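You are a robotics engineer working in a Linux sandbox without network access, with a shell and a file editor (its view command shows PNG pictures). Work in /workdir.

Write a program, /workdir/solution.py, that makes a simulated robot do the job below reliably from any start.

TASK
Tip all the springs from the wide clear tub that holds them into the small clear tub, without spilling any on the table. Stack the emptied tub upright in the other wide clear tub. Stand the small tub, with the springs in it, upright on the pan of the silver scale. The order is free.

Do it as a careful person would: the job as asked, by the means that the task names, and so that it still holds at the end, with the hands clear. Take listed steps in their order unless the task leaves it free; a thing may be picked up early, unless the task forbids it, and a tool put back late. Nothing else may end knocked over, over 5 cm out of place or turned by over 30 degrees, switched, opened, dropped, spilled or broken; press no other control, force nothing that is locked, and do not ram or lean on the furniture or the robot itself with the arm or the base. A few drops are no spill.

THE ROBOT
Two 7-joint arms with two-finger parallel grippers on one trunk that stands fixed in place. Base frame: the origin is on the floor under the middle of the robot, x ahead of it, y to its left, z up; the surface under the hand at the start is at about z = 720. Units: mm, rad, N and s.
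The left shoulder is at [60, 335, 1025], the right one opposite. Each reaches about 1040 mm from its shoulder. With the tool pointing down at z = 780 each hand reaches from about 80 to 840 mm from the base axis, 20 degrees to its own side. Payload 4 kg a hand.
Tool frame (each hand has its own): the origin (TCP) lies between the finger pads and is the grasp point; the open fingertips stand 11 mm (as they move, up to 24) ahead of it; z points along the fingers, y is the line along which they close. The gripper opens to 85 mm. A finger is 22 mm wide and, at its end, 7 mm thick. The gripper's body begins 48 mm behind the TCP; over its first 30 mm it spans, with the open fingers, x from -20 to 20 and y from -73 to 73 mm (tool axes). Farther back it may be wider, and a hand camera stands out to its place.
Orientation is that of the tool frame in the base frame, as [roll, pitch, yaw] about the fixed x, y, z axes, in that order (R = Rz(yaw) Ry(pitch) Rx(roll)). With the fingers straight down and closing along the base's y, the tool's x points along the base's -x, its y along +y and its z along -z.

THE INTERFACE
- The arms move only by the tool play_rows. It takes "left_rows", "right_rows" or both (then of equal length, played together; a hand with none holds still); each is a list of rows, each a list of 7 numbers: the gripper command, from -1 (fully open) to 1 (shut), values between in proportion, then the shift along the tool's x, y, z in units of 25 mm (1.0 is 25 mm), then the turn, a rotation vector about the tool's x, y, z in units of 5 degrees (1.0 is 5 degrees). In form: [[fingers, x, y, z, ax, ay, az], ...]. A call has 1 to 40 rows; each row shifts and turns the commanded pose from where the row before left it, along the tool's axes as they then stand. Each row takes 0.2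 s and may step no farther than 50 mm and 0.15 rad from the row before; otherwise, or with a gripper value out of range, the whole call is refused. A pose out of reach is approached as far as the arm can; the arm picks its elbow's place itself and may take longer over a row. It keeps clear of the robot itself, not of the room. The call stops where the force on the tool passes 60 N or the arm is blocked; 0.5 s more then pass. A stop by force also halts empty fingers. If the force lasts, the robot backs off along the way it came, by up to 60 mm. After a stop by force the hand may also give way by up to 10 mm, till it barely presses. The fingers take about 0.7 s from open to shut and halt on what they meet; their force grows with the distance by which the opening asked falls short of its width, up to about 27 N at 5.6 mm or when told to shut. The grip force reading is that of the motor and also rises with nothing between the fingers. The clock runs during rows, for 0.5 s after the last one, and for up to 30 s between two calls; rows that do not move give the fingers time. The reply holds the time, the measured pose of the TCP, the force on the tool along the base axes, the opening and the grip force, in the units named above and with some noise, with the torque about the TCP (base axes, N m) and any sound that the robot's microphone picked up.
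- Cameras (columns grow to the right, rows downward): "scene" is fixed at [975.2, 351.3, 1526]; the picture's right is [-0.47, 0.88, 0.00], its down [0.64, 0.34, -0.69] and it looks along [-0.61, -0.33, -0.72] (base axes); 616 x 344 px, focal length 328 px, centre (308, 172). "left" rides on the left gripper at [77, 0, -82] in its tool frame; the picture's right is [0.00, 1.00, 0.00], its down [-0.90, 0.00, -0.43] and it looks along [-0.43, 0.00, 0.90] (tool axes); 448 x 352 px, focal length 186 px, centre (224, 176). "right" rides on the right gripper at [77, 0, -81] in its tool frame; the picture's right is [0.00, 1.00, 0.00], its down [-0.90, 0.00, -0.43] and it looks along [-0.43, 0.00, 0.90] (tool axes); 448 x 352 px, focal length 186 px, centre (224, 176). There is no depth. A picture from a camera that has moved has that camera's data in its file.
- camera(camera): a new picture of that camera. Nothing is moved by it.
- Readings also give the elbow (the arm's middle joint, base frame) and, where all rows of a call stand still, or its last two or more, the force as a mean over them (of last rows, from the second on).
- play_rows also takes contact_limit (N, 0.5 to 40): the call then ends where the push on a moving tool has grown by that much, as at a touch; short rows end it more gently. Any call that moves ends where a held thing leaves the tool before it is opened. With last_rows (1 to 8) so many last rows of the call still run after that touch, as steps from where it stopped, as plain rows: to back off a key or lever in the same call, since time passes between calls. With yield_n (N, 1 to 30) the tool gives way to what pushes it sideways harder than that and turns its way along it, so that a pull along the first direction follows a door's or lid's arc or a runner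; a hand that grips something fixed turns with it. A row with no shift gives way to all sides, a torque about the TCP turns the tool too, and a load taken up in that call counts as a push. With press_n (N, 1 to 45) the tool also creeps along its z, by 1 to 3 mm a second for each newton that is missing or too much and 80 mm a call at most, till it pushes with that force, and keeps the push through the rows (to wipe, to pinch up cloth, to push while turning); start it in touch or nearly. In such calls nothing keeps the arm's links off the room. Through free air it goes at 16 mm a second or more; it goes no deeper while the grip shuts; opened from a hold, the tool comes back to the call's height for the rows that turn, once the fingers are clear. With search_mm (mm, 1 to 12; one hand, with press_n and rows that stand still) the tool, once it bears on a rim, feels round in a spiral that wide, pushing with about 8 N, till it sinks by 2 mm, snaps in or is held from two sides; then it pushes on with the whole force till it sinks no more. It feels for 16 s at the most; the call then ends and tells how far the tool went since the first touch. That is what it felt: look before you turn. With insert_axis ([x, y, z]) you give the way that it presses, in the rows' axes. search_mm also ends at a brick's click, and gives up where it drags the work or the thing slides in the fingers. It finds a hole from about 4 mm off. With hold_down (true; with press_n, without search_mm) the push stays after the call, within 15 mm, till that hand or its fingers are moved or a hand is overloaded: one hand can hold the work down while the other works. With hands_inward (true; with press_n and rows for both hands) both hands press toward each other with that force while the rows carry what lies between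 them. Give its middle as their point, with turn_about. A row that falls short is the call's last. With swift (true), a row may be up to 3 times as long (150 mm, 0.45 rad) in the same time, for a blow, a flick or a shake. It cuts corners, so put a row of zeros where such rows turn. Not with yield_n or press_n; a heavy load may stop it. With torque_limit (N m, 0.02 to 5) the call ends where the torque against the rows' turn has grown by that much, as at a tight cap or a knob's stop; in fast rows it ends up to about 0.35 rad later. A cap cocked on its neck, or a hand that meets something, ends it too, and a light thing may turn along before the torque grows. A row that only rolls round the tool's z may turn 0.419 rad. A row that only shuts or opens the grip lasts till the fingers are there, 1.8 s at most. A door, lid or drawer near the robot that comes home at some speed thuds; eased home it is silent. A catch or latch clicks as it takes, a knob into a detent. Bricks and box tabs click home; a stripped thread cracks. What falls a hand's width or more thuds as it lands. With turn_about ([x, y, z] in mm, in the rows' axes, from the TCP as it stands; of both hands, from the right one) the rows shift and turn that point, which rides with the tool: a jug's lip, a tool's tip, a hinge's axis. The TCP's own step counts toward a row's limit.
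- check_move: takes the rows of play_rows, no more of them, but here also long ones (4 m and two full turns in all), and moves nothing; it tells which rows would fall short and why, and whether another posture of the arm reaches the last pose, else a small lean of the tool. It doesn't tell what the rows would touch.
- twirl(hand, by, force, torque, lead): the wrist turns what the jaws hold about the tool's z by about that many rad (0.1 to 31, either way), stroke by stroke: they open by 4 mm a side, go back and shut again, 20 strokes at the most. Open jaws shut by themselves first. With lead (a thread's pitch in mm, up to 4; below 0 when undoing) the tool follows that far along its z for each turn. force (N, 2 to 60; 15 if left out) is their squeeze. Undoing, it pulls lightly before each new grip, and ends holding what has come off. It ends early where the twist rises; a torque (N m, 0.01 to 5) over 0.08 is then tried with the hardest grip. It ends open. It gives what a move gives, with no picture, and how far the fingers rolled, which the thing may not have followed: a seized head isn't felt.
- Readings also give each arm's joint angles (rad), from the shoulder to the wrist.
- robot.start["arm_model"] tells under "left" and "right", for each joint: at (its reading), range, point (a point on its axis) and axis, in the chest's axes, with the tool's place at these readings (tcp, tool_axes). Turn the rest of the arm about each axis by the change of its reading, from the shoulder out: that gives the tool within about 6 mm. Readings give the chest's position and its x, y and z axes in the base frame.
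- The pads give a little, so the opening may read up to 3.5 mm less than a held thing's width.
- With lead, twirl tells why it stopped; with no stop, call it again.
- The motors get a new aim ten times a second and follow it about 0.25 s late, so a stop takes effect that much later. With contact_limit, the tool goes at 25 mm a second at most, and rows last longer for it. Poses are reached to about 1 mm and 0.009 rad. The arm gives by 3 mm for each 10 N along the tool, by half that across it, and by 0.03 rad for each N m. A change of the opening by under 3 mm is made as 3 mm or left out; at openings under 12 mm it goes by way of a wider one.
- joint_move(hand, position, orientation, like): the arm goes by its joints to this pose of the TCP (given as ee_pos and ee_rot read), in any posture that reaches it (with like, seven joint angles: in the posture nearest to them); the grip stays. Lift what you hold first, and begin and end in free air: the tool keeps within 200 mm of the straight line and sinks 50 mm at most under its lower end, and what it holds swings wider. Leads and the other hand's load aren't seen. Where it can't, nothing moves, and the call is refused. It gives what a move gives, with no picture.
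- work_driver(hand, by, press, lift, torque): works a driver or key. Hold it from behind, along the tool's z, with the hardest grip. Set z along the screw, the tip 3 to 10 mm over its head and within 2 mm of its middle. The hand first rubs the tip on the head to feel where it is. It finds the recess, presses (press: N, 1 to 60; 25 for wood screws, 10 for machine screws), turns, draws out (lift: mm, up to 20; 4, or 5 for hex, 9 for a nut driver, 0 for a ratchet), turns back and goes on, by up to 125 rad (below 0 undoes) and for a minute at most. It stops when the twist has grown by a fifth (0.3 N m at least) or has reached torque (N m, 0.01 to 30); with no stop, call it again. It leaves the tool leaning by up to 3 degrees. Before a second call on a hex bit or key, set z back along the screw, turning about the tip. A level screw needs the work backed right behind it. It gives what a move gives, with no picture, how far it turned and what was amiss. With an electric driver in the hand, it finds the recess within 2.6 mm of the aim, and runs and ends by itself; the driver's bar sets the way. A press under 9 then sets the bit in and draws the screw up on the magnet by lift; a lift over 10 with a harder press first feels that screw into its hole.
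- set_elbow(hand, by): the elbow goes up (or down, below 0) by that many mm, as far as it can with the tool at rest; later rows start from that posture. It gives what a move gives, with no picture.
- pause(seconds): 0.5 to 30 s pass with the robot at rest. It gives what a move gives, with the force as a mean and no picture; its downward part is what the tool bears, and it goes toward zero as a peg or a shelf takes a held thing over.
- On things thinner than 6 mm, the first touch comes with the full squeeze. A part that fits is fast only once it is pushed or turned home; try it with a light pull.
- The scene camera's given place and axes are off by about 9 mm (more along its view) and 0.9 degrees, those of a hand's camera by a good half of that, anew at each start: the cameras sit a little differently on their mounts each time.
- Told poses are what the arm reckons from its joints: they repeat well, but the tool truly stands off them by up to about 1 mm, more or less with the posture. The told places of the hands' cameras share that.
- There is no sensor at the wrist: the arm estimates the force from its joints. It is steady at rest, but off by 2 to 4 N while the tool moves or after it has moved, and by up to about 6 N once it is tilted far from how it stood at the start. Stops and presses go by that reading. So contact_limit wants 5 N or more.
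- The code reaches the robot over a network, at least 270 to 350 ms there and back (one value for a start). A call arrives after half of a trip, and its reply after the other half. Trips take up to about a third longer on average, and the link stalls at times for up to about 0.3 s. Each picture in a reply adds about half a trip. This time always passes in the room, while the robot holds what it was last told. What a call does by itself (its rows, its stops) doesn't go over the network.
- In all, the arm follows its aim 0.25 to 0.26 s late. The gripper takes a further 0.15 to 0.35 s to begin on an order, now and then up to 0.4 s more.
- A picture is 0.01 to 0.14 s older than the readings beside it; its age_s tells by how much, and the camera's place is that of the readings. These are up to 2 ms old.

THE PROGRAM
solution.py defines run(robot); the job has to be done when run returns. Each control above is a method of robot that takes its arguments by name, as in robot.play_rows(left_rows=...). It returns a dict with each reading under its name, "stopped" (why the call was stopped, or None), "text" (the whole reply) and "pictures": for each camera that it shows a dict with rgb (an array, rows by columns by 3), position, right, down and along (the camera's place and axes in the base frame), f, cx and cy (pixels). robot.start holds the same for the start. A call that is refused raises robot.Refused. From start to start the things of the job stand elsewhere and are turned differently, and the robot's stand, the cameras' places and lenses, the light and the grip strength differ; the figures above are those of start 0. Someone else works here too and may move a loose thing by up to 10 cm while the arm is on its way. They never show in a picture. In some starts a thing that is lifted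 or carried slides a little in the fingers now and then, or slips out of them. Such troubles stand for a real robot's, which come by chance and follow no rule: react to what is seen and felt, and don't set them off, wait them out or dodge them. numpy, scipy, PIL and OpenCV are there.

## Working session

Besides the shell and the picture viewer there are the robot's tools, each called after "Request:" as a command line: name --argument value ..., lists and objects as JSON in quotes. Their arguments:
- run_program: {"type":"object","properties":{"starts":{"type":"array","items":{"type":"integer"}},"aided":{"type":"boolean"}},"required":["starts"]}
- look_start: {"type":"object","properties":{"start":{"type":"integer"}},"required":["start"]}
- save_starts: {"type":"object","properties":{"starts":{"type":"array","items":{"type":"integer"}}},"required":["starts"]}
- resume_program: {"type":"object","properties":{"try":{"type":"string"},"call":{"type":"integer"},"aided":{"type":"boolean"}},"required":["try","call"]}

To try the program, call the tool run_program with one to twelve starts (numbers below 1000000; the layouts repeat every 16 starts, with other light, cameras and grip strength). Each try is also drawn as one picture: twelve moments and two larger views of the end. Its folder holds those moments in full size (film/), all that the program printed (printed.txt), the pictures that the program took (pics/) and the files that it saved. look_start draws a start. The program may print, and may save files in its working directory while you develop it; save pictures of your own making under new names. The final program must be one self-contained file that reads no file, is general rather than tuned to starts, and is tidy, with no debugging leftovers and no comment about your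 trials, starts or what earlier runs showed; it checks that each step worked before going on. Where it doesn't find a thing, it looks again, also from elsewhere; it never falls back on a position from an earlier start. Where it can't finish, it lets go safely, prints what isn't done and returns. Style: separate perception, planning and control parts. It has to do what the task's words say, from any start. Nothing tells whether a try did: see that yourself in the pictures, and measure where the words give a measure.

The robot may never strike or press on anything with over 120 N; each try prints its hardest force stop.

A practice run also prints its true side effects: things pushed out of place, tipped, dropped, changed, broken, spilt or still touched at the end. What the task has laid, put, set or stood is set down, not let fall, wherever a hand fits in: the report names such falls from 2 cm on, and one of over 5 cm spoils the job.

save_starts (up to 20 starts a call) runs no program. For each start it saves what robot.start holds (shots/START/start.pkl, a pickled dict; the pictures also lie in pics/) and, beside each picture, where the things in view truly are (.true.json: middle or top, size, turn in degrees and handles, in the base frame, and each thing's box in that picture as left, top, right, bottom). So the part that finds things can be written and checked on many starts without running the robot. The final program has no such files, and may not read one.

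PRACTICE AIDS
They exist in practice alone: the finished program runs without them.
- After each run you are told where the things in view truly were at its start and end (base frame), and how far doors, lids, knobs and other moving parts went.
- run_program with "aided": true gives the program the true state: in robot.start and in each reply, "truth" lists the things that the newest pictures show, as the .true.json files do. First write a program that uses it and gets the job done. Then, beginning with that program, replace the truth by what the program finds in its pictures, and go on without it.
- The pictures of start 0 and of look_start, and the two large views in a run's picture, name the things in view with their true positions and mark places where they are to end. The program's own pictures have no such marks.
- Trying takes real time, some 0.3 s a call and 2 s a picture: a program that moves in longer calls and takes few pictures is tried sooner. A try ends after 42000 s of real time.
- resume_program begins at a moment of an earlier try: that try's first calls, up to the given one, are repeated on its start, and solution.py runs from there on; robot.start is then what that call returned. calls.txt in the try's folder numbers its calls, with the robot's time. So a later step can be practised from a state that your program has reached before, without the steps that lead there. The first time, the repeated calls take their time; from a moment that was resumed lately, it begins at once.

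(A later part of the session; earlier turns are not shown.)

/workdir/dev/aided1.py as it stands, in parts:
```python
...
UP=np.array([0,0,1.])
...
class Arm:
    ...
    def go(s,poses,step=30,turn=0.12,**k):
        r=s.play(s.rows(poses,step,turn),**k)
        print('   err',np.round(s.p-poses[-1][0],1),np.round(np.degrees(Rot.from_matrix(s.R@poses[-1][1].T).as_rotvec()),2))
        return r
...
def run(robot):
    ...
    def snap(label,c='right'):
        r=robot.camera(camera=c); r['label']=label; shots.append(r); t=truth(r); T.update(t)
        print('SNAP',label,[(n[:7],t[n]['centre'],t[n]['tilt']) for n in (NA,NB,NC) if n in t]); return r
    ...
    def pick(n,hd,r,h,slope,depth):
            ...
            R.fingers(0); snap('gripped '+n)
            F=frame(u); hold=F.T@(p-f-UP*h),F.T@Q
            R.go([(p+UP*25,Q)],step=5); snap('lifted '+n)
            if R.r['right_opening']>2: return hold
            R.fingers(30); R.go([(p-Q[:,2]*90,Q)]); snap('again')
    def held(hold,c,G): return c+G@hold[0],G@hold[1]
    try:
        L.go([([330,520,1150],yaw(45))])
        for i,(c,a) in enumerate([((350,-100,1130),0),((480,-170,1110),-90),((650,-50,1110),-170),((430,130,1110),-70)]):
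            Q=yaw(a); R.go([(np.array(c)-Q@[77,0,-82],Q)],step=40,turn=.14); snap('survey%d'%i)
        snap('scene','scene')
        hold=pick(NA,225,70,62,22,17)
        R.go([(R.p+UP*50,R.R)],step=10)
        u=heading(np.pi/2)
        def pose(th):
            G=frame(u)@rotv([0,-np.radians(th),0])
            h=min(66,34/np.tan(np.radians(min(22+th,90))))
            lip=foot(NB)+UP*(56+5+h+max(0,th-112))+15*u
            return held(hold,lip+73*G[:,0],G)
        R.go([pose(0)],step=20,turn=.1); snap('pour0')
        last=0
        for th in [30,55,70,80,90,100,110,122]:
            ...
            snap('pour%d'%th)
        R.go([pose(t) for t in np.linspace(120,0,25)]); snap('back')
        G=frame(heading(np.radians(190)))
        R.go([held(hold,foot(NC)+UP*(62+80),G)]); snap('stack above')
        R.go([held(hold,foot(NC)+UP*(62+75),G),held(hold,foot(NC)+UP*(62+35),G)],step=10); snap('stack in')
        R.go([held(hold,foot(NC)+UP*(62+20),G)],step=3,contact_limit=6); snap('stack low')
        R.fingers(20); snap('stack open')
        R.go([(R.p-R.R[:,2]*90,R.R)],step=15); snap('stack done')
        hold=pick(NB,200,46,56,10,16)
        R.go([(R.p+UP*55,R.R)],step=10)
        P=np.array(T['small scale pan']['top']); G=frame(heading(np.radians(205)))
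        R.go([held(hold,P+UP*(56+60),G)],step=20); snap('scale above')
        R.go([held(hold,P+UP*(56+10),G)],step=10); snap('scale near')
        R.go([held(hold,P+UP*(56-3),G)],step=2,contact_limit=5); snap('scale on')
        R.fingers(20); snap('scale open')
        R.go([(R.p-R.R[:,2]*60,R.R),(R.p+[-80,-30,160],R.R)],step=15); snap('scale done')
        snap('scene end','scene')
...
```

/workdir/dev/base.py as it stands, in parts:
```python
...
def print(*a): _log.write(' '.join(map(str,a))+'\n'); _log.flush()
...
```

Request:
run_program --starts '[6]' --aided true

```text
start 6: the program ran to its end; ended at 325 s after 170 calls; force stops 0; side effects: none; picture: runs/005_start6/film.png
truly, at the start (base frame, mm): clear spring tub middle [361.0, 208.0, 751.0], turned 122.0 degrees; small packing tub middle [480.0, -138.0, 748.0], turned 180.0 degrees; empty clear tub middle [736.0, -204.0, 751.0], turned 162.0 degrees; small scale pan top [790.0, 2.0, 738.0], turned 180.0 degrees; finished cord lock middle [395.0, -285.0, 729.0], turned 62.0 degrees; finished cord lock middle [438.0, -285.0, 729.0], turned 108.0 degrees; green parts tray middle [395.0, -305.0, 737.0], turned -178.0 degrees; finished cord lock middle [351.0, -285.0, 729.0], turned -113.0 degrees; cord lock barrel middle [501.0, 147.0, 725.0], turned 165.0 degrees; finished cord lock middle [438.0, -325.0, 729.0], turned 77.0 degrees; finished cord lock middle [395.0, -325.0, 729.0], turned 107.0 degrees; cord lock barrel middle [390.0, 20.0, 725.0], turned 180.0 degrees; cord lock barrel middle [397.0, -61.0, 725.0], turned -145.0 degrees; finished cord lock middle [351.0, -325.0, 729.0], turned -107.0 degrees; cord lock barrel middle [430.0, -56.0, 725.0], turned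 -5.0 degrees; cord lock barrel middle [463.0, -48.0, 725.0], turned -85.0 degrees
truly, at the end (base frame, mm): clear spring tub middle [363.0, 212.0, 751.0], turned 125.0 degrees; small packing tub middle [546.0, -90.0, 748.0], turned -171.0 degrees; empty clear tub middle [736.0, -204.0, 751.0], turned 162.0 degrees; small scale pan top [790.0, 2.0, 738.0], turned 180.0 degrees; cord lock barrel middle [463.0, -48.0, 725.0], turned -85.0 degrees; steel spring middle [427.0, -151.0, 722.0], turned -144.0 degrees; cord lock barrel middle [430.0, -56.0, 725.0], turned -5.0 degrees; steel spring middle [414.0, -148.0, 722.0], turned -104.0 degrees; steel spring middle [437.0, -176.0, 722.0], turned 167.0 degrees; steel spring middle [418.0, -166.0, 722.0], turned 55.0 degrees; cord lock barrel middle [397.0, -61.0, 725.0], turned -145.0 degrees; steel spring middle [405.0, -168.0, 722.0], turned 83.0 degrees; cord lock plunger middle [553.0, 0.0, 723.0], turned 111.0 degrees; cord lock barrel middle [389.0, -26.0, 725.0], turned 93.0 degrees; cord lock plunger middle [598.0, -13.0, 723.0], turned -136.0 degrees; cord lock barrel middle [390.0, 20.0, 725.0], turned 180.0 degrees
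clear s 17 15 225 | tilt 3 o 4.0 c [ 2 63 52] | tilt 3 o 4.0 c [ 2 63 53] | tilt 3 o 4.0 c [ 1 64 52]
clear s 21 15 225 | tilt 0 o 4.4 c [-1 61 51] | tilt 1 o 4.4 c [ 1 60 47] | tilt 1 o 4.4 c [ 0 61 47]
clear s 21 15 231 | tilt 1 o 5.2 c [ 2 62 50] | tilt 2 o 4.8 c [ 2 62 51] | tilt 5 o 4.0 c [ 2 64 52]
clear s 25 15 225 | tilt 1 o 5.2 c [-1 61 48] | tilt 2 o 5.2 c [-2 60 49] | tilt 2 o 5.6 c [-1 60 49]
clear s 25 15 231 | tilt 1 o 4.8 c [ 3 61 48] | tilt 1 o 4.4 c [ 3 60 50] | tilt 2 o 4.0 c [ 3 62 54]
clear s 30 15 225 | tilt 1 o 5.6 c [ 0 60 44] | tilt 3 o 5.6 c [-2 59 44] | tilt 3 o 5.2 c [-1 60 44]
clear s 30 15 231 | tilt 1 o 4.8 c [ 2 60 43] | tilt 3 o 4.8 c [ 2 59 44] | tilt 4 o 4.4 c [ 0 59 38]
clear s 35 17 225 | tilt 1 o 5.2 c [-2 59 40] | tilt 1 o 5.2 c [-2 59 40] | tilt 4 o 4.4 c [ 0 59 40]
small p 16 10 200 | tilt 0 o 0.0 c [ 19 111  57] | tilt 0 o 0.0 c [ 20 106  81] | tilt 0 o 0.0 c [ 20 104  95]
small p 21 10 200 | tilt 0 o 4.8 c [ 0 42 40] | tilt 0 o 4.8 c [ 0 41 41] | tilt 1 o 3.6 c [ 0 41 49]
small p 21 10 207 | tilt 0 o 4.8 c [ 0 41 38] | tilt 0 o 4.8 c [ 0 42 38] | tilt 0 o 4.8 c [ 0 41 38]
small p 26 10 200 | tilt 0 o 4.4 c [ 0 41 33] | tilt 0 o 4.4 c [ 1 41 34] | tilt 0 o 4.0 c [ 1 41 36]
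small p 32 10 200 | tilt 0 o 4.4 c [ 0 41 28] | tilt 0 o 4.4 c [ 0 41 28] | tilt 0 o 4.0 c [ 0 41 35]
```

```bash
cd /workdir; python3 - <<'E'
s=open('dev/aided1.py').read()
s=s.replace("[((350,-100,1130),0),((480,-170,1110),-90),((650,-50,1110),-170),((430,130,1110),-70)]","[((290,0,1150),0),((580,-100,1070),-10),((640,70,1080),-90),((680,-80,1100),-170)]")
s=s.replace("pick(NA,225,70,62,22,17)","pick(NA,225,70,62,15,27)").replace("pick(NB,200,46,56,10,16)","pick(NB,200,46,56,10,21)")
s=s.replace("+15*u","+12*u").replace("(62+20)","(62+27)").replace("(62+35)","(62+45)")
s=s.replace("R.go([(R.p+UP*50,R.R)],step=10)\n","R.go([(R.p+UP*50,R.R)],step=10); snap('raised')\n",1)
open('solution.py','w').write(s); open('dev/aided2.py','w').write(s)
E
```

```text
(no output)
```

Request:
run_program --starts '[2,3,4,5,7,8,9,10,11,13]' --aided true

```text
start 2: the program ran to its end; ended at 134 s after 74 calls; force stops 0; side effects: none; picture: runs/006_start2/film.png
truly, at the start (base frame, mm): clear spring tub middle [343.0, 214.0, 751.0], turned 180.0 degrees; small packing tub middle [430.0, -88.0, 748.0], turned 180.0 degrees; empty clear tub middle [627.0, -170.0, 751.0], turned -95.0 degrees; small scale pan top [740.0, 52.0, 738.0], turned 180.0 degrees; cord lock barrel middle [451.0, 197.0, 725.0], turned 165.0 degrees; cord lock barrel middle [494.0, 239.0, 725.0], turned -124.0 degrees; cord lock barrel middle [340.0, 70.0, 725.0], turned 180.0 degrees; cord lock barrel middle [513.0, 254.0, 725.0], turned -46.0 degrees; cord lock barrel middle [533.0, 253.0, 725.0], turned 14.0 degrees; finished cord lock middle [388.0, -235.0, 729.0], turned 108.0 degrees; finished cord lock middle [388.0, -275.0, 729.0], turned 77.0 degrees; green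 parts tray middle [345.0, -255.0, 737.0], turned -178.0 degrees; finished cord lock middle [345.0, -235.0, 729.0], turned 62.0 degrees; cord lock barrel middle [413.0, 2.0, 725.0], turned -85.0 degrees; finished cord lock middle [345.0, -275.0, 729.0], turned 107.0 degrees; cord lock barrel middle [300.0, 70.0, 725.0], turned 180.0 degrees
truly, at the end (base frame, mm): clear spring tub middle [628.0, -171.0, 778.0], turned 145.0 degrees; small packing tub middle [741.0, 53.0, 766.0], turned -153.0 degrees; empty clear tub middle [628.0, -170.0, 751.0], turned -95.0 degrees; small scale pan top [740.0, 52.0, 738.0], turned 180.0 degrees; cord lock plunger middle [594.0, 35.0, 723.0], turned 155.0 degrees; cord lock plunger middle [548.0, 37.0, 723.0], turned -136.0 degrees; cord lock plunger middle [594.0, 84.0, 723.0], turned -133.0 degrees; cord lock plunger middle [553.0, 75.0, 723.0], turned -8.0 degrees; cord lock plunger middle [538.0, 92.0, 723.0], turned 8.0 degrees; cord lock plunger middle [503.0, 50.0, 723.0], turned 111.0 degrees; small scale middle [740.0, 70.0, 729.0], turned 180.0 degrees; cord lock plunger middle [551.0, 111.0, 723.0], turned -67.0 degrees; small scale tare button middle [685.0, 156.0, 739.0], slid to -0.0 (shut 0.0, open 2.0); cord lock plunger middle [519.0, 110.0, 723.0], turned -127.0 degrees; cord lock barrel middle [413.0, 2.0, 725.0], turned -85.0 degrees; cord lock barrel middle [380.0, -6.0, 725.0], turned -5.0 degrees
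truly, parts that move: small scale tare button slides from 0 (shut) to 2 (open) mm: -0 at the start, -0 to -0 on the way, -0 at the end; cord lock button slides from 0 (shut) to 5 (open) mm: -0 at the start, -0 to -0 on the way, -0 at the end

start 3: the program ran to its end; ended at 135 s after 74 calls; force stops 0; side effects: none; picture: runs/006_start3/film.png
truly, at the start (base frame, mm): clear spring tub middle [323.0, 194.0, 751.0], turned -69.0 degrees; small packing tub middle [430.0, -88.0, 748.0], turned 180.0 degrees; empty clear tub middle [612.0, -180.0, 751.0], turned -102.0 degrees; small scale pan top [740.0, 52.0, 738.0], turned 180.0 degrees; cord lock barrel middle [451.0, 197.0, 725.0], turned 165.0 degrees; cord lock barrel middle [494.0, 239.0, 725.0], turned -124.0 degrees; cord lock barrel middle [340.0, 70.0, 725.0], turned 180.0 degrees; cord lock barrel middle [413.0, 2.0, 725.0], turned -85.0 degrees; cord lock barrel middle [513.0, 254.0, 725.0], turned -46.0 degrees; cord lock barrel middle [533.0, 253.0, 725.0], turned 14.0 degrees; cord lock barrel middle [380.0, -6.0, 725.0], turned -5.0 degrees; cord lock barrel middle [339.0, 24.0, 725.0], turned 93.0 degrees; cord lock barrel middle [300.0, 70.0, 725.0], turned 180.0 degrees; finished cord lock middle [388.0, -235.0, 729.0], turned 108.0 degrees; cord lock barrel middle [545.0, 287.0, 731.0], turned 115.0 degrees; cord lock barrel middle [552.0, 326.0, 750.0], turned 127.0 degrees
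truly, at the end (base frame, mm): clear spring tub middle [614.0, -181.0, 775.0], turned -104.0 degrees; small packing tub middle [739.0, 53.0, 766.0], turned -179.0 degrees; empty clear tub middle [614.0, -180.0, 751.0], turned -104.0 degrees; small scale pan top [740.0, 52.0, 738.0], turned 180.0 degrees; cord lock plunger middle [594.0, 35.0, 723.0], turned 155.0 degrees; cord lock plunger middle [548.0, 37.0, 723.0], turned -136.0 degrees; cord lock plunger middle [594.0, 84.0, 723.0], turned -133.0 degrees; cord lock plunger middle [553.0, 75.0, 723.0], turned -8.0 degrees; cord lock plunger middle [538.0, 92.0, 723.0], turned 8.0 degrees; cord lock plunger middle [503.0, 50.0, 723.0], turned 111.0 degrees; small scale middle [740.0, 70.0, 729.0], turned 180.0 degrees; cord lock plunger middle [551.0, 111.0, 723.0], turned -67.0 degrees; small scale tare button middle [685.0, 156.0, 739.0], slid to -0.0 (shut 0.0, open 2.0); cord lock plunger middle [519.0, 110.0, 723.0], turned -127.0 degrees; cord lock barrel middle [413.0, 2.0, 725.0], turned -85.0 degrees; cord lock barrel middle [380.0, -6.0, 725.0], turned -5.0 degrees
truly, parts that move: small scale tare button slides from 0 (shut) to 2 (open) mm: -0 at the start, -0 to -0 on the way, -0 at the end; cord lock button slides from 0 (shut) to 5 (open) mm: -0 at the start, -0 to -0 on the way, -0 at the end

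start 4: the program ran to its end; ended at 140 s after 74 calls; force stops 0; side effects: none; picture: runs/006_start4/film.png
truly, at the start (base frame, mm): clear spring tub middle [316.0, 236.0, 751.0], turned 68.0 degrees; small packing tub middle [430.0, -88.0, 748.0], turned 180.0 degrees; empty clear tub middle [664.0, -131.0, 751.0], turned -2.0 degrees; small scale pan top [740.0, 52.0, 738.0], turned 180.0 degrees; cord lock barrel middle [451.0, 197.0, 725.0], turned 165.0 degrees; cord lock barrel middle [494.0, 239.0, 725.0], turned -124.0 degrees; cord lock barrel middle [340.0, 70.0, 725.0], turned 180.0 degrees; cord lock barrel middle [413.0, 2.0, 725.0], turned -85.0 degrees; cord lock barrel middle [513.0, 254.0, 725.0], turned -46.0 degrees; cord lock barrel middle [533.0, 253.0, 725.0], turned 14.0 degrees; cord lock barrel middle [339.0, 24.0, 725.0], turned 93.0 degrees; cord lock barrel middle [380.0, -6.0, 725.0], turned -5.0 degrees; cord lock barrel middle [300.0, 70.0, 725.0], turned 180.0 degrees; finished cord lock middle [388.0, -235.0, 729.0], turned 108.0 degrees; cord lock barrel middle [545.0, 287.0, 731.0], turned 115.0 degrees; cord lock barrel middle [525.0, 286.0, 725.0], turned -37.0 degrees
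truly, at the end (base frame, mm): clear spring tub middle [665.0, -130.0, 778.0], turned 34.0 degrees; small packing tub middle [741.0, 53.0, 766.0], turned -170.0 degrees; empty clear tub middle [666.0, -129.0, 751.0], turned -3.0 degrees; small scale pan top [740.0, 52.0, 738.0], turned 180.0 degrees; cord lock plunger middle [594.0, 35.0, 723.0], turned 155.0 degrees; cord lock plunger middle [548.0, 37.0, 723.0], turned -136.0 degrees; cord lock plunger middle [594.0, 84.0, 723.0], turned -133.0 degrees; cord lock plunger middle [553.0, 75.0, 723.0], turned -8.0 degrees; cord lock plunger middle [538.0, 92.0, 723.0], turned 8.0 degrees; cord lock plunger middle [503.0, 50.0, 723.0], turned 111.0 degrees; small scale middle [740.0, 70.0, 729.0], turned 180.0 degrees; cord lock plunger middle [551.0, 111.0, 723.0], turned -67.0 degrees; small scale tare button middle [685.0, 156.0, 739.0], slid to -0.0 (shut 0.0, open 2.0); cord lock plunger middle [519.0, 110.0, 723.0], turned -127.0 degrees; cord lock barrel middle [413.0, 2.0, 725.0], turned -85.0 degrees; cord lock barrel middle [380.0, -6.0, 725.0], turned -5.0 degrees
truly, parts that move: small scale tare button slides from 0 (shut) to 2 (open) mm: -0 at the start, -0 to -0 on the way, -0 at the end; cord lock button slides from 0 (shut) to 5 (open) mm: -0 at the start, -0 to -0 on the way, -0 at the end

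start 5: the program crashed; ended at 69 s after 65 calls; force stops 0; side effects: none; picture: runs/006_start5/film.png
truly, at the start (base frame, mm): clear spring tub middle [310.0, 106.0, 751.0], turned -73.0 degrees; small packing tub middle [430.0, -187.0, 748.0], turned -180.0 degrees; empty clear tub middle [578.0, -298.0, 751.0], turned 175.0 degrees; small scale pan top [740.0, -48.0, 738.0], turned 180.0 degrees; finished cord lock middle [510.0, -425.0, 725.0], turned -70.0 degrees; finished cord lock middle [388.0, -375.0, 729.0], turned 77.0 degrees; finished cord lock middle [565.0, -400.0, 725.0], turned 25.0 degrees; red parts tray middle [340.0, -490.0, 737.0], turned 177.0 degrees; finished cord lock middle [388.0, -335.0, 729.0], turned 108.0 degrees; finished cord lock middle [345.0, -375.0, 729.0], turned 107.0 degrees; green parts tray middle [345.0, -355.0, 737.0], turned -178.0 degrees; finished cord lock middle [622.0, -435.0, 725.0], turned 70.0 degrees; half-moulded barrel middle [302.0, -502.0, 729.0], turned -50.0 degrees; finished cord lock middle [345.0, -335.0, 729.0], turned 62.0 degrees; finished cord lock middle [302.0, -375.0, 729.0], turned -107.0 degrees; cord lock barrel middle [451.0, 97.0, 725.0], turned 165.0 degrees
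truly, at the end (base frame, mm): clear spring tub middle [310.0, 106.0, 751.0], turned -73.0 degrees; small packing tub middle [430.0, -187.0, 748.0], turned -180.0 degrees; empty clear tub middle [578.0, -298.0, 751.0], turned 175.0 degrees; small scale pan top [740.0, -48.0, 738.0], turned 180.0 degrees; cord lock barrel middle [340.0, -30.0, 725.0], turned -180.0 degrees; cord lock barrel middle [339.0, -76.0, 725.0], turned 93.0 degrees; cord lock barrel middle [300.0, -30.0, 725.0], turned -180.0 degrees; cord lock barrel middle [380.0, -106.0, 725.0], turned -5.0 degrees; cord lock barrel middle [347.0, -110.0, 725.0], turned -145.0 degrees; cord lock barrel middle [413.0, -98.0, 725.0], turned -85.0 degrees; cord lock plunger middle [503.0, -50.0, 723.0], turned 111.0 degrees; cord lock barrel middle [451.0, 97.0, 725.0], turned 165.0 degrees; cord lock plunger middle [479.0, 86.0, 723.0], turned -40.0 degrees; cord lock plunger middle [479.0, 106.0, 723.0], turned 98.0 degrees; cord lock plunger middle [466.0, 124.0, 723.0], turned 16.0 degrees; cord lock plunger middle [479.0, 127.0, 723.0], turned -19.0 degrees
truly, parts that move: small scale tare button slides from 0 (shut) to 2 (open) mm: -0 at the start, -0 to -0 on the way, -0 at the end
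Traceback (most recent call last):
  File "solution.py", line 88, in run
    R.go([pose(0)],step=20,turn=.1); snap('pour0')
          ~~~~^^^
  File "solution.py", line 87, in pose
    return held(hold,lip+73*G[:,0],G)
  File "solution.py", line 74, in held
    def held(hold,c,G): return c+G@hold[0],G@hold[1]
                                   ~~~~^^^
TypeError: 'NoneType' object is not subscriptable

start 7: the program ran to its end; ended at 132 s after 74 calls; force stops 0; side effects: empty tub was pushed out of place; picture: runs/006_start7/film.png
truly, at the start (base frame, mm): clear spring tub middle [299.0, 191.0, 751.0], turned 4.0 degrees; small packing tub middle [430.0, -138.0, 748.0], turned 180.0 degrees; empty clear tub middle [566.0, -133.0, 751.0], turned -2.0 degrees; small scale pan top [740.0, 2.0, 738.0], turned 180.0 degrees; finished cord lock middle [388.0, -285.0, 729.0], turned 108.0 degrees; finished cord lock middle [388.0, -325.0, 729.0], turned 77.0 degrees; finished cord lock middle [565.0, -350.0, 725.0], turned 25.0 degrees; finished cord lock middle [510.0, -375.0, 725.0], turned -70.0 degrees; finished cord lock middle [345.0, -285.0, 729.0], turned 62.0 degrees; green parts tray middle [345.0, -305.0, 737.0], turned -178.0 degrees; finished cord lock middle [345.0, -325.0, 729.0], turned 107.0 degrees; cord lock barrel middle [413.0, -48.0, 725.0], turned -85.0 degrees; finished cord lock middle [301.0, -285.0, 729.0], turned -113.0 degrees; cord lock barrel middle [380.0, -56.0, 725.0], turned -5.0 degrees; finished cord lock middle [622.0, -385.0, 725.0], turned 70.0 degrees; finished cord lock middle [660.0, -355.0, 725.0], turned -20.0 degrees
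truly, at the end (base frame, mm): clear spring tub middle [677.0, -156.0, 776.0], turned -80.0 degrees; small packing tub middle [741.0, 2.0, 766.0], turned -173.0 degrees; empty clear tub middle [675.0, -154.0, 751.0], turned -57.0 degrees; small scale pan top [740.0, 2.0, 738.0], turned 180.0 degrees; cord lock plunger middle [594.0, -15.0, 723.0], turned 155.0 degrees; cord lock plunger middle [548.0, -13.0, 723.0], turned -136.0 degrees; cord lock plunger middle [594.0, 34.0, 723.0], turned -133.0 degrees; cord lock plunger middle [553.0, 25.0, 723.0], turned -8.0 degrees; cord lock plunger middle [538.0, 42.0, 723.0], turned 8.0 degrees; cord lock plunger middle [503.0, 0.0, 723.0], turned 111.0 degrees; small scale middle [740.0, 20.0, 729.0], turned 180.0 degrees; cord lock plunger middle [551.0, 61.0, 723.0], turned -67.0 degrees; small scale tare button middle [685.0, 106.0, 739.0], slid to -0.0 (shut 0.0, open 2.0); cord lock plunger middle [519.0, 60.0, 723.0], turned -127.0 degrees; cord lock barrel middle [413.0, -48.0, 725.0], turned -85.0 degrees; cord lock barrel middle [380.0, -56.0, 725.0], turned -5.0 degrees
truly, parts that move: small scale tare button slides from 0 (shut) to 2 (open) mm: -0 at the start, -0 to -0 on the way, -0 at the end; cord lock button slides from 0 (shut) to 5 (open) mm: -0 at the start, -0 to -0 on the way, -0 at the end

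start 8: the program ran to its end; ended at 140 s after 74 calls; force stops 0; side effects: empty tub was pushed out of place; picture: runs/006_start8/film.png
truly, at the start (base frame, mm): clear spring tub middle [375.0, 130.0, 751.0], turned -81.0 degrees; small packing tub middle [480.0, -188.0, 748.0], turned 180.0 degrees; empty clear tub middle [663.0, -225.0, 751.0], turned 88.0 degrees; small scale pan top [790.0, -48.0, 738.0], turned 180.0 degrees; finished cord lock middle [438.0, -335.0, 729.0], turned 108.0 degrees; finished cord lock middle [395.0, -335.0, 729.0], turned 62.0 degrees; finished cord lock middle [438.0, -375.0, 729.0], turned 77.0 degrees; green parts tray middle [395.0, -355.0, 737.0], turned -178.0 degrees; finished cord lock middle [395.0, -375.0, 729.0], turned 107.0 degrees; finished cord lock middle [351.0, -335.0, 729.0], turned -113.0 degrees; finished cord lock middle [351.0, -375.0, 729.0], turned -107.0 degrees; cord lock barrel middle [430.0, -106.0, 725.0], turned -5.0 degrees; cord lock barrel middle [463.0, -98.0, 725.0], turned -85.0 degrees; cord lock barrel middle [397.0, -111.0, 725.0], turned -145.0 degrees; finished cord lock middle [560.0, -425.0, 725.0], turned -70.0 degrees; finished cord lock middle [615.0, -400.0, 725.0], turned 25.0 degrees
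truly, at the end (base frame, mm): clear spring tub middle [691.0, -218.0, 776.0], turned -151.0 degrees; small packing tub middle [790.0, -48.0, 766.0], turned -178.0 degrees; empty clear tub middle [691.0, -217.0, 751.0], turned 54.0 degrees; small scale pan top [790.0, -48.0, 738.0], turned 180.0 degrees; cord lock plunger middle [644.0, -65.0, 723.0], turned 155.0 degrees; cord lock plunger middle [598.0, -63.0, 723.0], turned -136.0 degrees; cord lock plunger middle [644.0, -16.0, 723.0], turned -133.0 degrees; cord lock plunger middle [603.0, -25.0, 723.0], turned -8.0 degrees; cord lock plunger middle [588.0, -8.0, 723.0], turned 8.0 degrees; cord lock plunger middle [553.0, -50.0, 723.0], turned 111.0 degrees; small scale middle [790.0, -30.0, 729.0], turned 180.0 degrees; cord lock plunger middle [601.0, 11.0, 723.0], turned -67.0 degrees; small scale tare button middle [735.0, 56.0, 739.0], slid to -0.0 (shut 0.0, open 2.0); cord lock plunger middle [569.0, 10.0, 723.0], turned -127.0 degrees; cord lock barrel middle [463.0, -98.0, 725.0], turned -85.0 degrees; cord lock barrel middle [430.0, -106.0, 725.0], turned -5.0 degrees
truly, parts that move: small scale tare button slides from 0 (shut) to 2 (open) mm: -0 at the start, -0 to -0 on the way, -0 at the end; cord lock button slides from 0 (shut) to 5 (open) mm: -0 at the start, -0 to -0 on the way, -0 at the end

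start 9: the program crashed; ended at 66 s after 64 calls; force stops 0; side effects: none; picture: runs/006_start9/film.png
truly, at the start (base frame, mm): clear spring tub middle [321.0, 83.0, 751.0], turned -79.0 degrees; small packing tub middle [430.0, -188.0, 748.0], turned 180.0 degrees; empty clear tub middle [636.0, -248.0, 751.0], turned 164.0 degrees; small scale pan top [740.0, -48.0, 738.0], turned 180.0 degrees; finished cord lock middle [388.0, -335.0, 729.0], turned 108.0 degrees; finished cord lock middle [345.0, -335.0, 729.0], turned 62.0 degrees; green parts tray middle [345.0, -355.0, 737.0], turned -178.0 degrees; finished cord lock middle [301.0, -335.0, 729.0], turned -113.0 degrees; finished cord lock middle [388.0, -375.0, 729.0], turned 77.0 degrees; finished cord lock middle [345.0, -375.0, 729.0], turned 107.0 degrees; finished cord lock middle [301.0, -375.0, 729.0], turned -107.0 degrees; cord lock barrel middle [451.0, 97.0, 725.0], turned 165.0 degrees; cord lock barrel middle [347.0, -111.0, 725.0], turned -145.0 degrees; cord lock barrel middle [380.0, -106.0, 725.0], turned -5.0 degrees; cord lock barrel middle [340.0, -30.0, 725.0], turned 180.0 degrees; cord lock barrel middle [413.0, -98.0, 725.0], turned -85.0 degrees
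truly, at the end (base frame, mm): clear spring tub middle [321.0, 83.0, 751.0], turned -79.0 degrees; small packing tub middle [430.0, -188.0, 748.0], turned 180.0 degrees; empty clear tub middle [636.0, -248.0, 751.0], turned 164.0 degrees; small scale pan top [740.0, -48.0, 738.0], turned 180.0 degrees; cord lock barrel middle [340.0, -30.0, 725.0], turned 180.0 degrees; cord lock barrel middle [300.0, -30.0, 725.0], turned 180.0 degrees; cord lock barrel middle [339.0, -76.0, 725.0], turned 93.0 degrees; cord lock barrel middle [347.0, -111.0, 725.0], turned -145.0 degrees; cord lock barrel middle [380.0, -106.0, 725.0], turned -5.0 degrees; cord lock barrel middle [413.0, -98.0, 725.0], turned -85.0 degrees; cord lock barrel middle [451.0, 97.0, 725.0], turned 165.0 degrees; cord lock plunger middle [479.0, 86.0, 723.0], turned -40.0 degrees; cord lock plunger middle [479.0, 105.0, 723.0], turned 98.0 degrees; cord lock plunger middle [466.0, 124.0, 723.0], turned 16.0 degrees; cord lock plunger middle [480.0, 126.0, 723.0], turned -19.0 degrees; cord lock plunger middle [509.0, 112.0, 724.0], turned 152.0 degrees
truly, parts that move: small scale tare button slides from 0 (shut) to 2 (open) mm: -0 at the start, -0 to -0 on the way, -0 at the end
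Traceback (most recent call last):
  File "solution.py", line 88, in run
    R.go([pose(0)],step=20,turn=.1); snap('pour0')
          ~~~~^^^
  File "solution.py", line 87, in pose
    return held(hold,lip+73*G[:,0],G)
  File "solution.py", line 74, in held
    def held(hold,c,G): return c+G@hold[0],G@hold[1]
                                   ~~~~^^^
TypeError: 'NoneType' object is not subscriptable

start 10: the program ran to its end; ended at 138 s after 74 calls; force stops 0; side effects: spare spring was pushed out of place; picture: runs/006_start10/film.png
truly, at the start (base frame, mm): clear spring tub middle [272.0, 189.0, 751.0], turned 4.0 degrees; small packing tub middle [380.0, -138.0, 748.0], turned 180.0 degrees; empty clear tub middle [577.0, -224.0, 751.0], turned -67.0 degrees; small scale pan top [690.0, 2.0, 738.0], turned 180.0 degrees; cord lock barrel middle [401.0, 147.0, 725.0], turned 165.0 degrees; cord lock plunger middle [430.0, 176.0, 723.0], turned -19.0 degrees; cord lock barrel middle [444.0, 189.0, 725.0], turned -124.0 degrees; cord lock barrel middle [463.0, 204.0, 725.0], turned -46.0 degrees; cord lock barrel middle [483.0, 203.0, 725.0], turned 14.0 degrees; cord lock barrel middle [495.0, 237.0, 731.0], turned 115.0 degrees; cord lock barrel middle [502.0, 276.0, 750.0], turned 127.0 degrees; cord lock barrel middle [475.0, 236.0, 725.0], turned -37.0 degrees; cord lock barrel middle [514.0, 254.0, 737.0], turned -25.0 degrees; cord lock barrel middle [521.0, 279.0, 752.0], turned -160.0 degrees; cord lock barrel middle [465.0, 243.0, 725.0], turned -26.0 degrees; small scale tare button middle [635.0, 106.0, 739.0], slid to -0.0 (shut 0.0, open 2.0)
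truly, at the end (base frame, mm): clear spring tub middle [577.0, -222.0, 778.0], turned -29.0 degrees; small packing tub middle [691.0, 1.0, 766.0], turned -168.0 degrees; empty clear tub middle [577.0, -222.0, 751.0], turned -66.0 degrees; small scale pan top [690.0, 2.0, 738.0], turned 180.0 degrees; cord lock plunger middle [544.0, -15.0, 723.0], turned 155.0 degrees; cord lock plunger middle [498.0, -13.0, 723.0], turned -136.0 degrees; cord lock plunger middle [544.0, 34.0, 723.0], turned -133.0 degrees; cord lock plunger middle [503.0, 25.0, 723.0], turned -8.0 degrees; cord lock plunger middle [488.0, 42.0, 723.0], turned 8.0 degrees; small scale middle [690.0, 20.0, 729.0], turned 180.0 degrees; cord lock plunger middle [453.0, 0.0, 723.0], turned 111.0 degrees; cord lock plunger middle [501.0, 61.0, 723.0], turned -67.0 degrees; small scale tare button middle [635.0, 106.0, 739.0], slid to -0.0 (shut 0.0, open 2.0); cord lock plunger middle [469.0, 60.0, 723.0], turned -127.0 degrees; cord lock barrel middle [363.0, -48.0, 725.0], turned -85.0 degrees; cord lock barrel middle [330.0, -56.0, 725.0], turned -5.0 degrees
truly, parts that move: small scale tare button slides from 0 (shut) to 2 (open) mm: -0 at the start, -0 to -0 on the way, -0 at the end; cord lock button slides from 0 (shut) to 5 (open) mm: -0 at the start, -0 to -0 on the way, -0 at the end

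start 11: the program ran to its end; ended at 140 s after 74 calls; force stops 0; side effects: none; picture: runs/006_start11/film.png
truly, at the start (base frame, mm): clear spring tub middle [334.0, 229.0, 751.0], turned -179.0 degrees; small packing tub middle [430.0, -138.0, 748.0], turned 180.0 degrees; empty clear tub middle [679.0, -220.0, 751.0], turned -91.0 degrees; small scale pan top [740.0, 2.0, 738.0], turned 180.0 degrees; cord lock barrel middle [451.0, 147.0, 725.0], turned 165.0 degrees; finished cord lock middle [388.0, -285.0, 729.0], turned 108.0 degrees; finished cord lock middle [345.0, -285.0, 729.0], turned 62.0 degrees; cord lock barrel middle [494.0, 189.0, 725.0], turned -124.0 degrees; green parts tray middle [345.0, -305.0, 737.0], turned -178.0 degrees; finished cord lock middle [388.0, -325.0, 729.0], turned 77.0 degrees; cord lock barrel middle [340.0, 20.0, 725.0], turned 180.0 degrees; cord lock barrel middle [413.0, -48.0, 725.0], turned -85.0 degrees; finished cord lock middle [301.0, -285.0, 729.0], turned -113.0 degrees; cord lock barrel middle [513.0, 204.0, 725.0], turned -46.0 degrees; finished cord lock middle [345.0, -325.0, 729.0], turned 107.0 degrees; cord lock barrel middle [533.0, 203.0, 725.0], turned 14.0 degrees
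truly, at the end (base frame, mm): clear spring tub middle [679.0, -215.0, 775.0], turned 155.0 degrees; small packing tub middle [740.0, 3.0, 766.0], turned -167.0 degrees; empty clear tub middle [679.0, -216.0, 751.0], turned -93.0 degrees; small scale pan top [740.0, 2.0, 738.0], turned 180.0 degrees; cord lock plunger middle [594.0, -15.0, 723.0], turned 155.0 degrees; cord lock plunger middle [548.0, -13.0, 723.0], turned -136.0 degrees; cord lock plunger middle [594.0, 34.0, 723.0], turned -133.0 degrees; cord lock plunger middle [553.0, 25.0, 723.0], turned -8.0 degrees; cord lock plunger middle [538.0, 42.0, 723.0], turned 8.0 degrees; cord lock plunger middle [503.0, 0.0, 723.0], turned 111.0 degrees; small scale middle [740.0, 20.0, 729.0], turned 180.0 degrees; cord lock plunger middle [551.0, 61.0, 723.0], turned -67.0 degrees; small scale tare button middle [685.0, 106.0, 739.0], slid to -0.0 (shut 0.0, open 2.0); cord lock plunger middle [519.0, 60.0, 723.0], turned -127.0 degrees; cord lock barrel middle [413.0, -48.0, 725.0], turned -85.0 degrees; cord lock barrel middle [380.0, -56.0, 725.0], turned -5.0 degrees
truly, parts that move: small scale tare button slides from 0 (shut) to 2 (open) mm: -0 at the start, -0 to -0 on the way, -0 at the end; cord lock button slides from 0 (shut) to 5 (open) mm: -0 at the start, -0 to -0 on the way, -0 at the end

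start 13: the program crashed; ended at 74 s after 68 calls; force stops 0; side effects: none; picture: runs/006_start13/film.png
truly, at the start (base frame, mm): clear spring tub middle [255.0, 147.0, 751.0], turned -18.0 degrees; small packing tub middle [380.0, -188.0, 748.0], turned 180.0 degrees; empty clear tub middle [551.0, -266.0, 751.0], turned 1.0 degrees; small scale pan top [690.0, -48.0, 738.0], turned 180.0 degrees; cord lock barrel middle [444.0, 139.0, 725.0], turned -124.0 degrees; cord lock barrel middle [401.0, 97.0, 725.0], turned 165.0 degrees; cord lock barrel middle [502.0, 226.0, 750.0], turned 127.0 degrees; cord lock barrel middle [521.0, 229.0, 752.0], turned -160.0 degrees; cord lock barrel middle [463.0, 154.0, 725.0], turned -46.0 degrees; cord lock barrel middle [483.0, 153.0, 725.0], turned 14.0 degrees; cord lock barrel middle [495.0, 187.0, 731.0], turned 115.0 degrees; cord lock barrel middle [514.0, 204.0, 737.0], turned -25.0 degrees; cord lock barrel middle [541.0, 220.0, 748.0], turned -30.0 degrees; cord lock barrel middle [475.0, 186.0, 725.0], turned -37.0 degrees; cord lock barrel middle [474.0, 225.0, 735.0], turned 101.0 degrees; cord lock barrel middle [500.0, 219.0, 735.0], turned 124.0 degrees
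truly, at the end (base frame, mm): clear spring tub middle [255.0, 147.0, 751.0], turned -18.0 degrees; small packing tub middle [380.0, -188.0, 748.0], turned 180.0 degrees; empty clear tub middle [551.0, -266.0, 751.0], turned 1.0 degrees; small scale pan top [690.0, -48.0, 738.0], turned 180.0 degrees; cord lock barrel middle [290.0, -30.0, 725.0], turned 180.0 degrees; cord lock barrel middle [401.0, 97.0, 725.0], turned 165.0 degrees; cord lock barrel middle [363.0, -98.0, 725.0], turned -85.0 degrees; cord lock plunger middle [429.0, 86.0, 723.0], turned -40.0 degrees; cord lock barrel middle [289.0, -76.0, 725.0], turned 93.0 degrees; cord lock plunger middle [469.0, 10.0, 723.0], turned -127.0 degrees; cord lock plunger middle [453.0, -50.0, 723.0], turned 111.0 degrees; cord lock barrel middle [330.0, -106.0, 725.0], turned -5.0 degrees; cord lock barrel middle [250.0, -30.0, 725.0], turned 180.0 degrees; cord lock plunger middle [429.0, 106.0, 723.0], turned 98.0 degrees; cord lock plunger middle [416.0, 124.0, 723.0], turned 16.0 degrees; cord lock barrel middle [297.0, -111.0, 725.0], turned -145.0 degrees
truly, parts that move: small scale tare button slides from 0 (shut) to 2 (open) mm: -0 at the start, -0 to -0 on the way, -0 at the end
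Traceback (most recent call last):
  File "solution.py", line 88, in run
    R.go([pose(0)],step=20,turn=.1); snap('pour0')
          ~~~~^^^
  File "solution.py", line 87, in pose
    return held(hold,lip+73*G[:,0],G)
  File "solution.py", line 74, in held
    def held(hold,c,G): return c+G@hold[0],G@hold[1]
                                   ~~~~^^^
TypeError: 'NoneType' object is not subscriptable
```

```bash
cd /workdir; for s in 5 9 13; do grep -B2 -m1 "SNAP at c" runs/006_start$s/log.txt | head -2| cut -c1-400;  done; for s in 7 8 10; do echo $s; grep "SNAP \(raised\|pour0\|back\|stack [ad]\|lifted s\)" runs/006_start$s/log.txt | sed "s/\.0//g; s/'//g"; done; for s in 2 3 4 7 8 10 11; do echo $s $(grep -B2 "SNAP \(lifted\|pour0\|pour90\|stack above\|scale near\)" runs/006_start$s/log.txt | grep -o " o [0-9.]*") $(grep "SNAP \(lifted c\|pour0\|pour90\|stack above\|stack done\)" runs/006_start$s/log.txt | grep -o "clear s'[^)]*" | awk '{print $NF}'); done; grep -h "^t " runs/006*/log.txt | grep -v "None \[\]" | sed 's/.*\] stopped/stopped/; s/.* q \[[^]]*\]//' | cut -c1-250| sort | uniq -c | sort -rn | head
```

```text
t 21.6 [458.8, -43.0, 943.9] [3.042, 0.026, 2.789] F [0.3, -1.1, 0.9] M [0.21, -0.07, 0.13] o 29.7 0.1 q [1.283, 1.351, 2.086, 1.639, -1.396, 2.039, -3.06] None []
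   err [ 197.7 -100.1  164.8] [-8.7   3.78 24.62]
t 20.8 [338.9, -11.3, 897.0] [2.934, -0.016, 2.312] F [1.9, -0.3, 0.0] M [0.06, 0.08, 0.27] o 30.4 0.0 q [3.06, -0.848, 1.649, 2.053, 1.126, 1.098, 0.414] None []
   err [ 66.8 -45.4 117.9] [-1.48  2.88 -2.51]
t 23.9 [384.3, -0.6, 924.3] [2.986, 0.035, 2.621] F [1.8, -1.0, 3.7] M [0.06, 0.34, 0.06] o 30.0 0.0 q [3.065, -0.887, 1.648, 1.84, 1.038, 1.237, 0.934] None []
   err [178.2 -98.7 145.2] [-6.07  2.11 15.05]
7
SNAP raised [(clear s, [299, 192, 824], 1), (small p, [430, -138, 748], 0), (empty c, [566, -133, 751], 0)]
SNAP pour0 [(clear s, [432, -54, 813], 3), (small p, [430, -138, 748], 0), (empty c, [566, -133, 751], 0)]
SNAP back [(clear s, [433, -58, 819], 3), (small p, [433, -145, 748], 0), (empty c, [566, -133, 751], 0)]
SNAP stack above [(clear s, [561, -134, 841], 4), (small p, [433, -145, 748], 0), (empty c, [566, -133, 751], 0)]
SNAP stack done [(clear s, [567, -133, 775], 0), (small p, [433, -145, 748], 0), (empty c, [567, -133, 751], 0)]
SNAP lifted small packing tub [(clear s, [567, -133, 775], 0), (small p, [434, -146, 771], 0), (empty c, [567, -133, 751], 0)]
8
SNAP raised [(clear s, [374, 131, 822], 3), (small p, [480, -188, 748], 0), (empty c, [663, -225, 751], 0)]
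SNAP pour0 [(clear s, [482, -103, 815], 2), (small p, [480, -188, 748], 0), (empty c, [663, -225, 751], 0)]
SNAP back [(clear s, [481, -105, 815], 2), (small p, [480, -193, 748], 0), (empty c, [663, -225, 751], 0)]
SNAP stack above [(clear s, [663, -225, 829], 2), (small p, [480, -193, 748], 0), (empty c, [663, -225, 751], 0)]
SNAP stack done [(clear s, [663, -223, 775], 0), (small p, [480, -193, 748], 0), (empty c, [663, -223, 751], 0)]
SNAP lifted small packing tub [(clear s, [663, -223, 775], 0), (small p, [480, -192, 772], 1), (empty c, [663, -223, 751], 0)]
10
SNAP raised [(clear s, [272, 189, 823], 2), (small p, [380, -138, 748], 0), (empty c, [577, -224, 751], 0)]
SNAP pour0 [(clear s, [382, -55, 815], 1), (small p, [380, -138, 748], 0), (empty c, [577, -224, 751], 0)]
SNAP back [(clear s, [385, -69, 815], 2), (small p, [383, -156, 748], 0), (empty c, [577, -224, 751], 0)]
SNAP stack above [(clear s, [577, -224, 829], 2), (small p, [383, -156, 748], 0), (empty c, [577, -224, 751], 0)]
SNAP stack done [(clear s, [577, -222, 778], 0), (small p, [383, -156, 748], 0), (empty c, [577, -222, 751], 0)]
SNAP lifted small packing tub [(clear s, [577, -222, 778], 0), (small p, [383, -157, 771], 0), (empty c, [577, -222, 751], 0)]
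2 o 6.4 o 6.4 o 6.4 o 6.4 o 5.1 o 5.1 1 1 92 2 1
3 o 6.5 o 6.5 o 6.5 o 6.5 o 4.8 o 4.8 1 1 91 1 1
4 o 6.5 o 6.5 o 6.5 o 6.5 o 4.4 o 4.4 2 2 92 2 1
7 o 6.1 o 5.1 o 4.4 o 3.6 o 4.8 o 4.8 1 3 91 4 0
8 o 4.4 o 4.4 o 4.4 o 4.4 o 5.2 o 5.2 2 2 91 2 0
10 o 6.1 o 6.3 o 6.1 o 6.1 o 4.0 o 4.0 2 1 92 2 0
11 o 6.5 o 5.2 o 5.2 o 5.2 o 4.8 o 4.0 2 3 91 3 2
      4 stopped in row 7 (right hand): the force on the tool changed by as much as was asked; the commanded pose now lies on the row's line, as far along as the tool got []
      1 stopped in row 8 (right hand): the arm was blocked; the commanded pose is now the measured one []
```

```bash
cd /workdir; for s in 5 9 13 2; do echo $s; grep "^t " runs/006_start$s/log.txt | sed -n 2,6p | sed 's/ F .* q / q /' | cut -c1-170; done; python3 -c "
import pickle
for s in range(16):
    d=pickle.load(open(f'shots/{s}/start.pkl','rb')); print(s,d['right_joint angles'],[int(x) for x in d['right_elbow']],[round(x,1) for x in d['left_joint angles']])
"; grep "SNAP pour" runs/006_start10/log.txt | sed "s/\.0//g; s/'//g" | cut -c1-85
```

```text
5
t 8.7 [367.2, -0.9, 1068.0] [3.141, 0.002, 3.141] q [1.564, 0.963, 1.944, 1.405, -0.981, 1.97, -3.06] None []
t 12.3 [591.4, -88.3, 1004.4] [3.138, 0.005, 3.009] q [0.904, 1.194, 1.918, 1.016, -1.41, 2.046, -3.056] None []
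t 13.8 [591.0, -89.7, 1004.0] [3.138, 0.005, 3.0] q [0.904, 1.196, 1.918, 1.019, -1.408, 2.047, -3.061] None []
t 15.2 [591.0, -89.7, 1004.0] [3.138, 0.005, 3.002] q [0.904, 1.196, 1.918, 1.019, -1.408, 2.047, -3.061] None []
t 18.1 [489.7, -53.2, 964.0] [3.067, 0.028, 2.822] q [1.203, 1.307, 2.066, 1.508, -1.393, 2.046, -3.06] None []
9
t 6.9 [368.9, -28.3, 1075.3] [3.137, -0.001, -3.141] q [3.061, -0.696, 1.573, 1.45, 0.696, 1.656, 1.73] None []
t 9.8 [603.8, -99.6, 1004.6] [3.135, 0.0, 2.997] q [3.063, -1.021, 1.723, 0.972, 1.028, 1.754, 2.094] None []
t 11.2 [605.0, -97.5, 1004.7] [3.128, 0.005, 2.922] q [3.061, -1.016, 1.73, 0.979, 1.023, 1.738, 2.018] None []
t 13.7 [605.6, -98.1, 1008.4] [3.124, -0.003, 2.152] q [3.06, -1.042, 1.656, 0.972, 1.086, 1.777, 1.23] None []
t 17.7 [340.8, -12.7, 901.8] [2.941, -0.007, 2.307] q [3.061, -0.86, 1.627, 2.035, 1.121, 1.141, 0.414] None []
13
t 10.3 [366.3, -5.2, 1067.8] [3.086, 0.007, -3.142] q [3.082, -0.682, 1.611, 1.466, 0.682, 1.569, 1.726] None []
t 14.0 [625.5, -105.1, 997.9] [-3.136, 0.023, 2.983] q [3.081, -1.091, 1.627, 0.913, 1.173, 1.81, 2.098] stopped in row 8 (right hand): the arm was blocked; the commanded
t 15.5 [625.5, -105.0, 997.8] [-3.136, 0.023, 2.983] q [3.081, -1.091, 1.627, 0.913, 1.173, 1.81, 2.098] None []
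t 17.0 [625.4, -105.0, 997.8] [-3.136, 0.023, 2.985] q [3.081, -1.091, 1.627, 0.913, 1.173, 1.81, 2.098] None []
t 20.9 [386.0, -1.5, 925.2] [2.993, 0.03, 2.63] q [3.061, -0.892, 1.646, 1.829, 1.031, 1.248, 0.953] None []
2
t 5.8 [366.4, 0.6, 1068.3] [-3.14, 0.002, -3.142] q [0.185, 0.55, -1.114, 1.349, 0.49, 1.534, 1.89] None []
t 9.0 [655.8, -112.9, 986.9] [3.142, -0.009, 2.974] q [0.108, 0.991, -0.902, 0.675, 0.714, 1.681, 2.349] None []
t 12.5 [641.2, -7.2, 998.3] [3.134, 0.004, 1.561] q [0.408, 1.045, -0.635, 0.377, 0.56, 1.778, 0.927] None []
t 15.9 [604.2, -94.1, 1019.1] [-3.136, -0.001, 0.178] q [0.204, 0.773, -0.52, 0.874, 0.351, 1.56, -0.417] None []
t 21.5 [276.8, 148.4, 864.7] [2.881, 0.009, 2.362] q [0.665, 0.754, -0.881, 1.745, 0.983, 0.874, 0.367] None []
0 [-0.749, 0.36, -1.466, 1.443, 0.36, 1.651, 2.461] [157, -435, 1421] [-0.0, 0.4, -0.7, 1.5, 0.2, 1.4, 2.5]
1 [-0.773, 0.421, -1.559, 1.492, 0.422, 1.635, 2.388] [171, -454, 1412] [-0.3, 0.3, -0.9, 1.5, 0.3, 1.4, 2.5]
2 [-0.75, 0.333, -1.415, 1.487, 0.33, 1.599, 2.494] [148, -428, 1424] [0.1, 0.3, -0.5, 1.4, 0.1, 1.5, 2.6]
3 [-0.086, 0.237, -0.637, 1.297, 0.141, 1.653, 2.616] [154, -345, 1435] [0.1, 0.3, -0.5, 1.3, 0.2, 1.6, 2.5]
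4 [-0.689, 0.321, -1.344, 1.489, 0.316, 1.576, 2.498] [151, -419, 1426] [0.1, 0.3, -0.5, 1.4, 0.2, 1.4, 2.5]
5 [0.365, 0.363, 0.998, 1.408, -0.304, 1.532, -2.527] [207, -283, 1416] [0.6, 0.2, -0.1, 1.3, 0.0, 1.6, 2.4]
6 [-0.421, 0.323, -1.059, 1.553, 0.286, 1.433, 2.485] [173, -390, 1426] [0.3, 0.4, -0.4, 1.3, 0.1, 1.5, 2.5]
7 [-0.25, 0.442, -0.775, 1.384, 0.307, 1.436, 2.623] [229, -380, 1407] [0.5, 0.2, -0.2, 1.3, 0.0, 1.6, 2.4]
8 [-0.654, 0.586, -1.37, 1.478, 0.572, 1.538, 2.443] [233, -476, 1379] [0.6, 0.2, -0.1, 1.3, 0.0, 1.6, 2.5]
9 [2.159, -0.51, 1.279, 1.56, 0.492, 1.717, 2.304] [178, -491, 1395] [0.4, 0.2, -0.4, 1.3, 0.1, 1.7, 2.4]
10 [2.131, -0.49, 1.258, 1.513, 0.475, 1.766, 2.332] [171, -488, 1399] [0.3, 0.4, -0.3, 1.4, 0.1, 1.4, 2.5]
11 [-0.614, 0.354, -1.288, 1.567, 0.344, 1.477, 2.452] [169, -419, 1422] [0.3, 0.4, -0.4, 1.3, 0.1, 1.5, 2.5]
12 [-0.311, 0.248, -0.881, 1.395, 0.19, 1.588, 2.588] [151, -368, 1434] [-0.1, 0.3, -0.7, 1.4, 0.2, 1.5, 2.6]
13 [2.147, -0.541, 1.241, 1.59, 0.515, 1.721, 2.272] [183, -502, 1388] [0.3, 0.4, -0.4, 1.2, 0.1, 1.6, 2.5]
14 [-0.485, 0.295, -1.134, 1.389, 0.267, 1.623, 2.524] [159, -393, 1429] [0.3, 0.4, -0.4, 1.3, 0.1, 1.4, 2.5]
15 [-0.443, 0.534, -1.129, 1.379, 0.476, 1.52, 2.491] [245, -427, 1390] [0.1, 0.2, -0.4, 1.3, 0.1, 1.6, 2.6]
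SNAP pour0 [(clear s, [382, -55, 815], 1), (small p, [380, -138, 748], 0), (empty c, 
SNAP pour30 [(clear s, [381, -49, 815], 31), (small p, [383, -149, 748], 0), (empty c
SNAP pour55 [(clear s, [384, -69, 829], 56), (small p, [383, -152, 748], 0), (empty c
SNAP pour70 [(clear s, [384, -86, 838], 71), (small p, [383, -152, 748], 0), (empty c
SNAP pour80 [(clear s, [383, -96, 846], 82), (small p, [383, -152, 748], 0), (empty c
SNAP pour90 [(clear s, [386, -108, 853], 92), (small p, [383, -152, 748], 0), (empty 
SNAP pour100 [(clear s, [384, -122, 858], 101), (small p, [383, -152, 748], 0), (empt
SNAP pour110 [(clear s, [384, -135, 859], 112), (small p, [383, -152, 748], 0), (empt
SNAP pour122 [(clear s, [384, -152, 869], 123), (small p, [383, -152, 748], 0), (empt
```

```bash
cd /workdir; cat > /tmp/f.py <<'E'
import pickle,numpy as np,cv2
rows=[]
for run,lab in [('006_start2','survey2'),('006_start7','pour90'),('006_start10','stack done')]:
    r=[x for x in pickle.load(open(f'runs/{run}/shots.pkl','rb')) if x['label']==lab][0]
    rgb=r['pictures']['right']['rgb'][:290].astype(np.float32)
    R,G,B=cv2.split(cv2.GaussianBlur(rgb,(0,0),.7))
    def g(x,lo,hi): return cv2.cvtColor(np.clip((x-lo)/(hi-lo)*255,0,255).astype(np.uint8),8)
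    rows.append(np.hstack([rgb[...,::-1].astype(np.uint8),g(B,30,220),g((B+10)/(R+10),.2,1.2)]))
cv2.imwrite('/tmp/m.png',np.vstack(rows))
E
python3 /tmp/f.py
```

```text
(no output)
```

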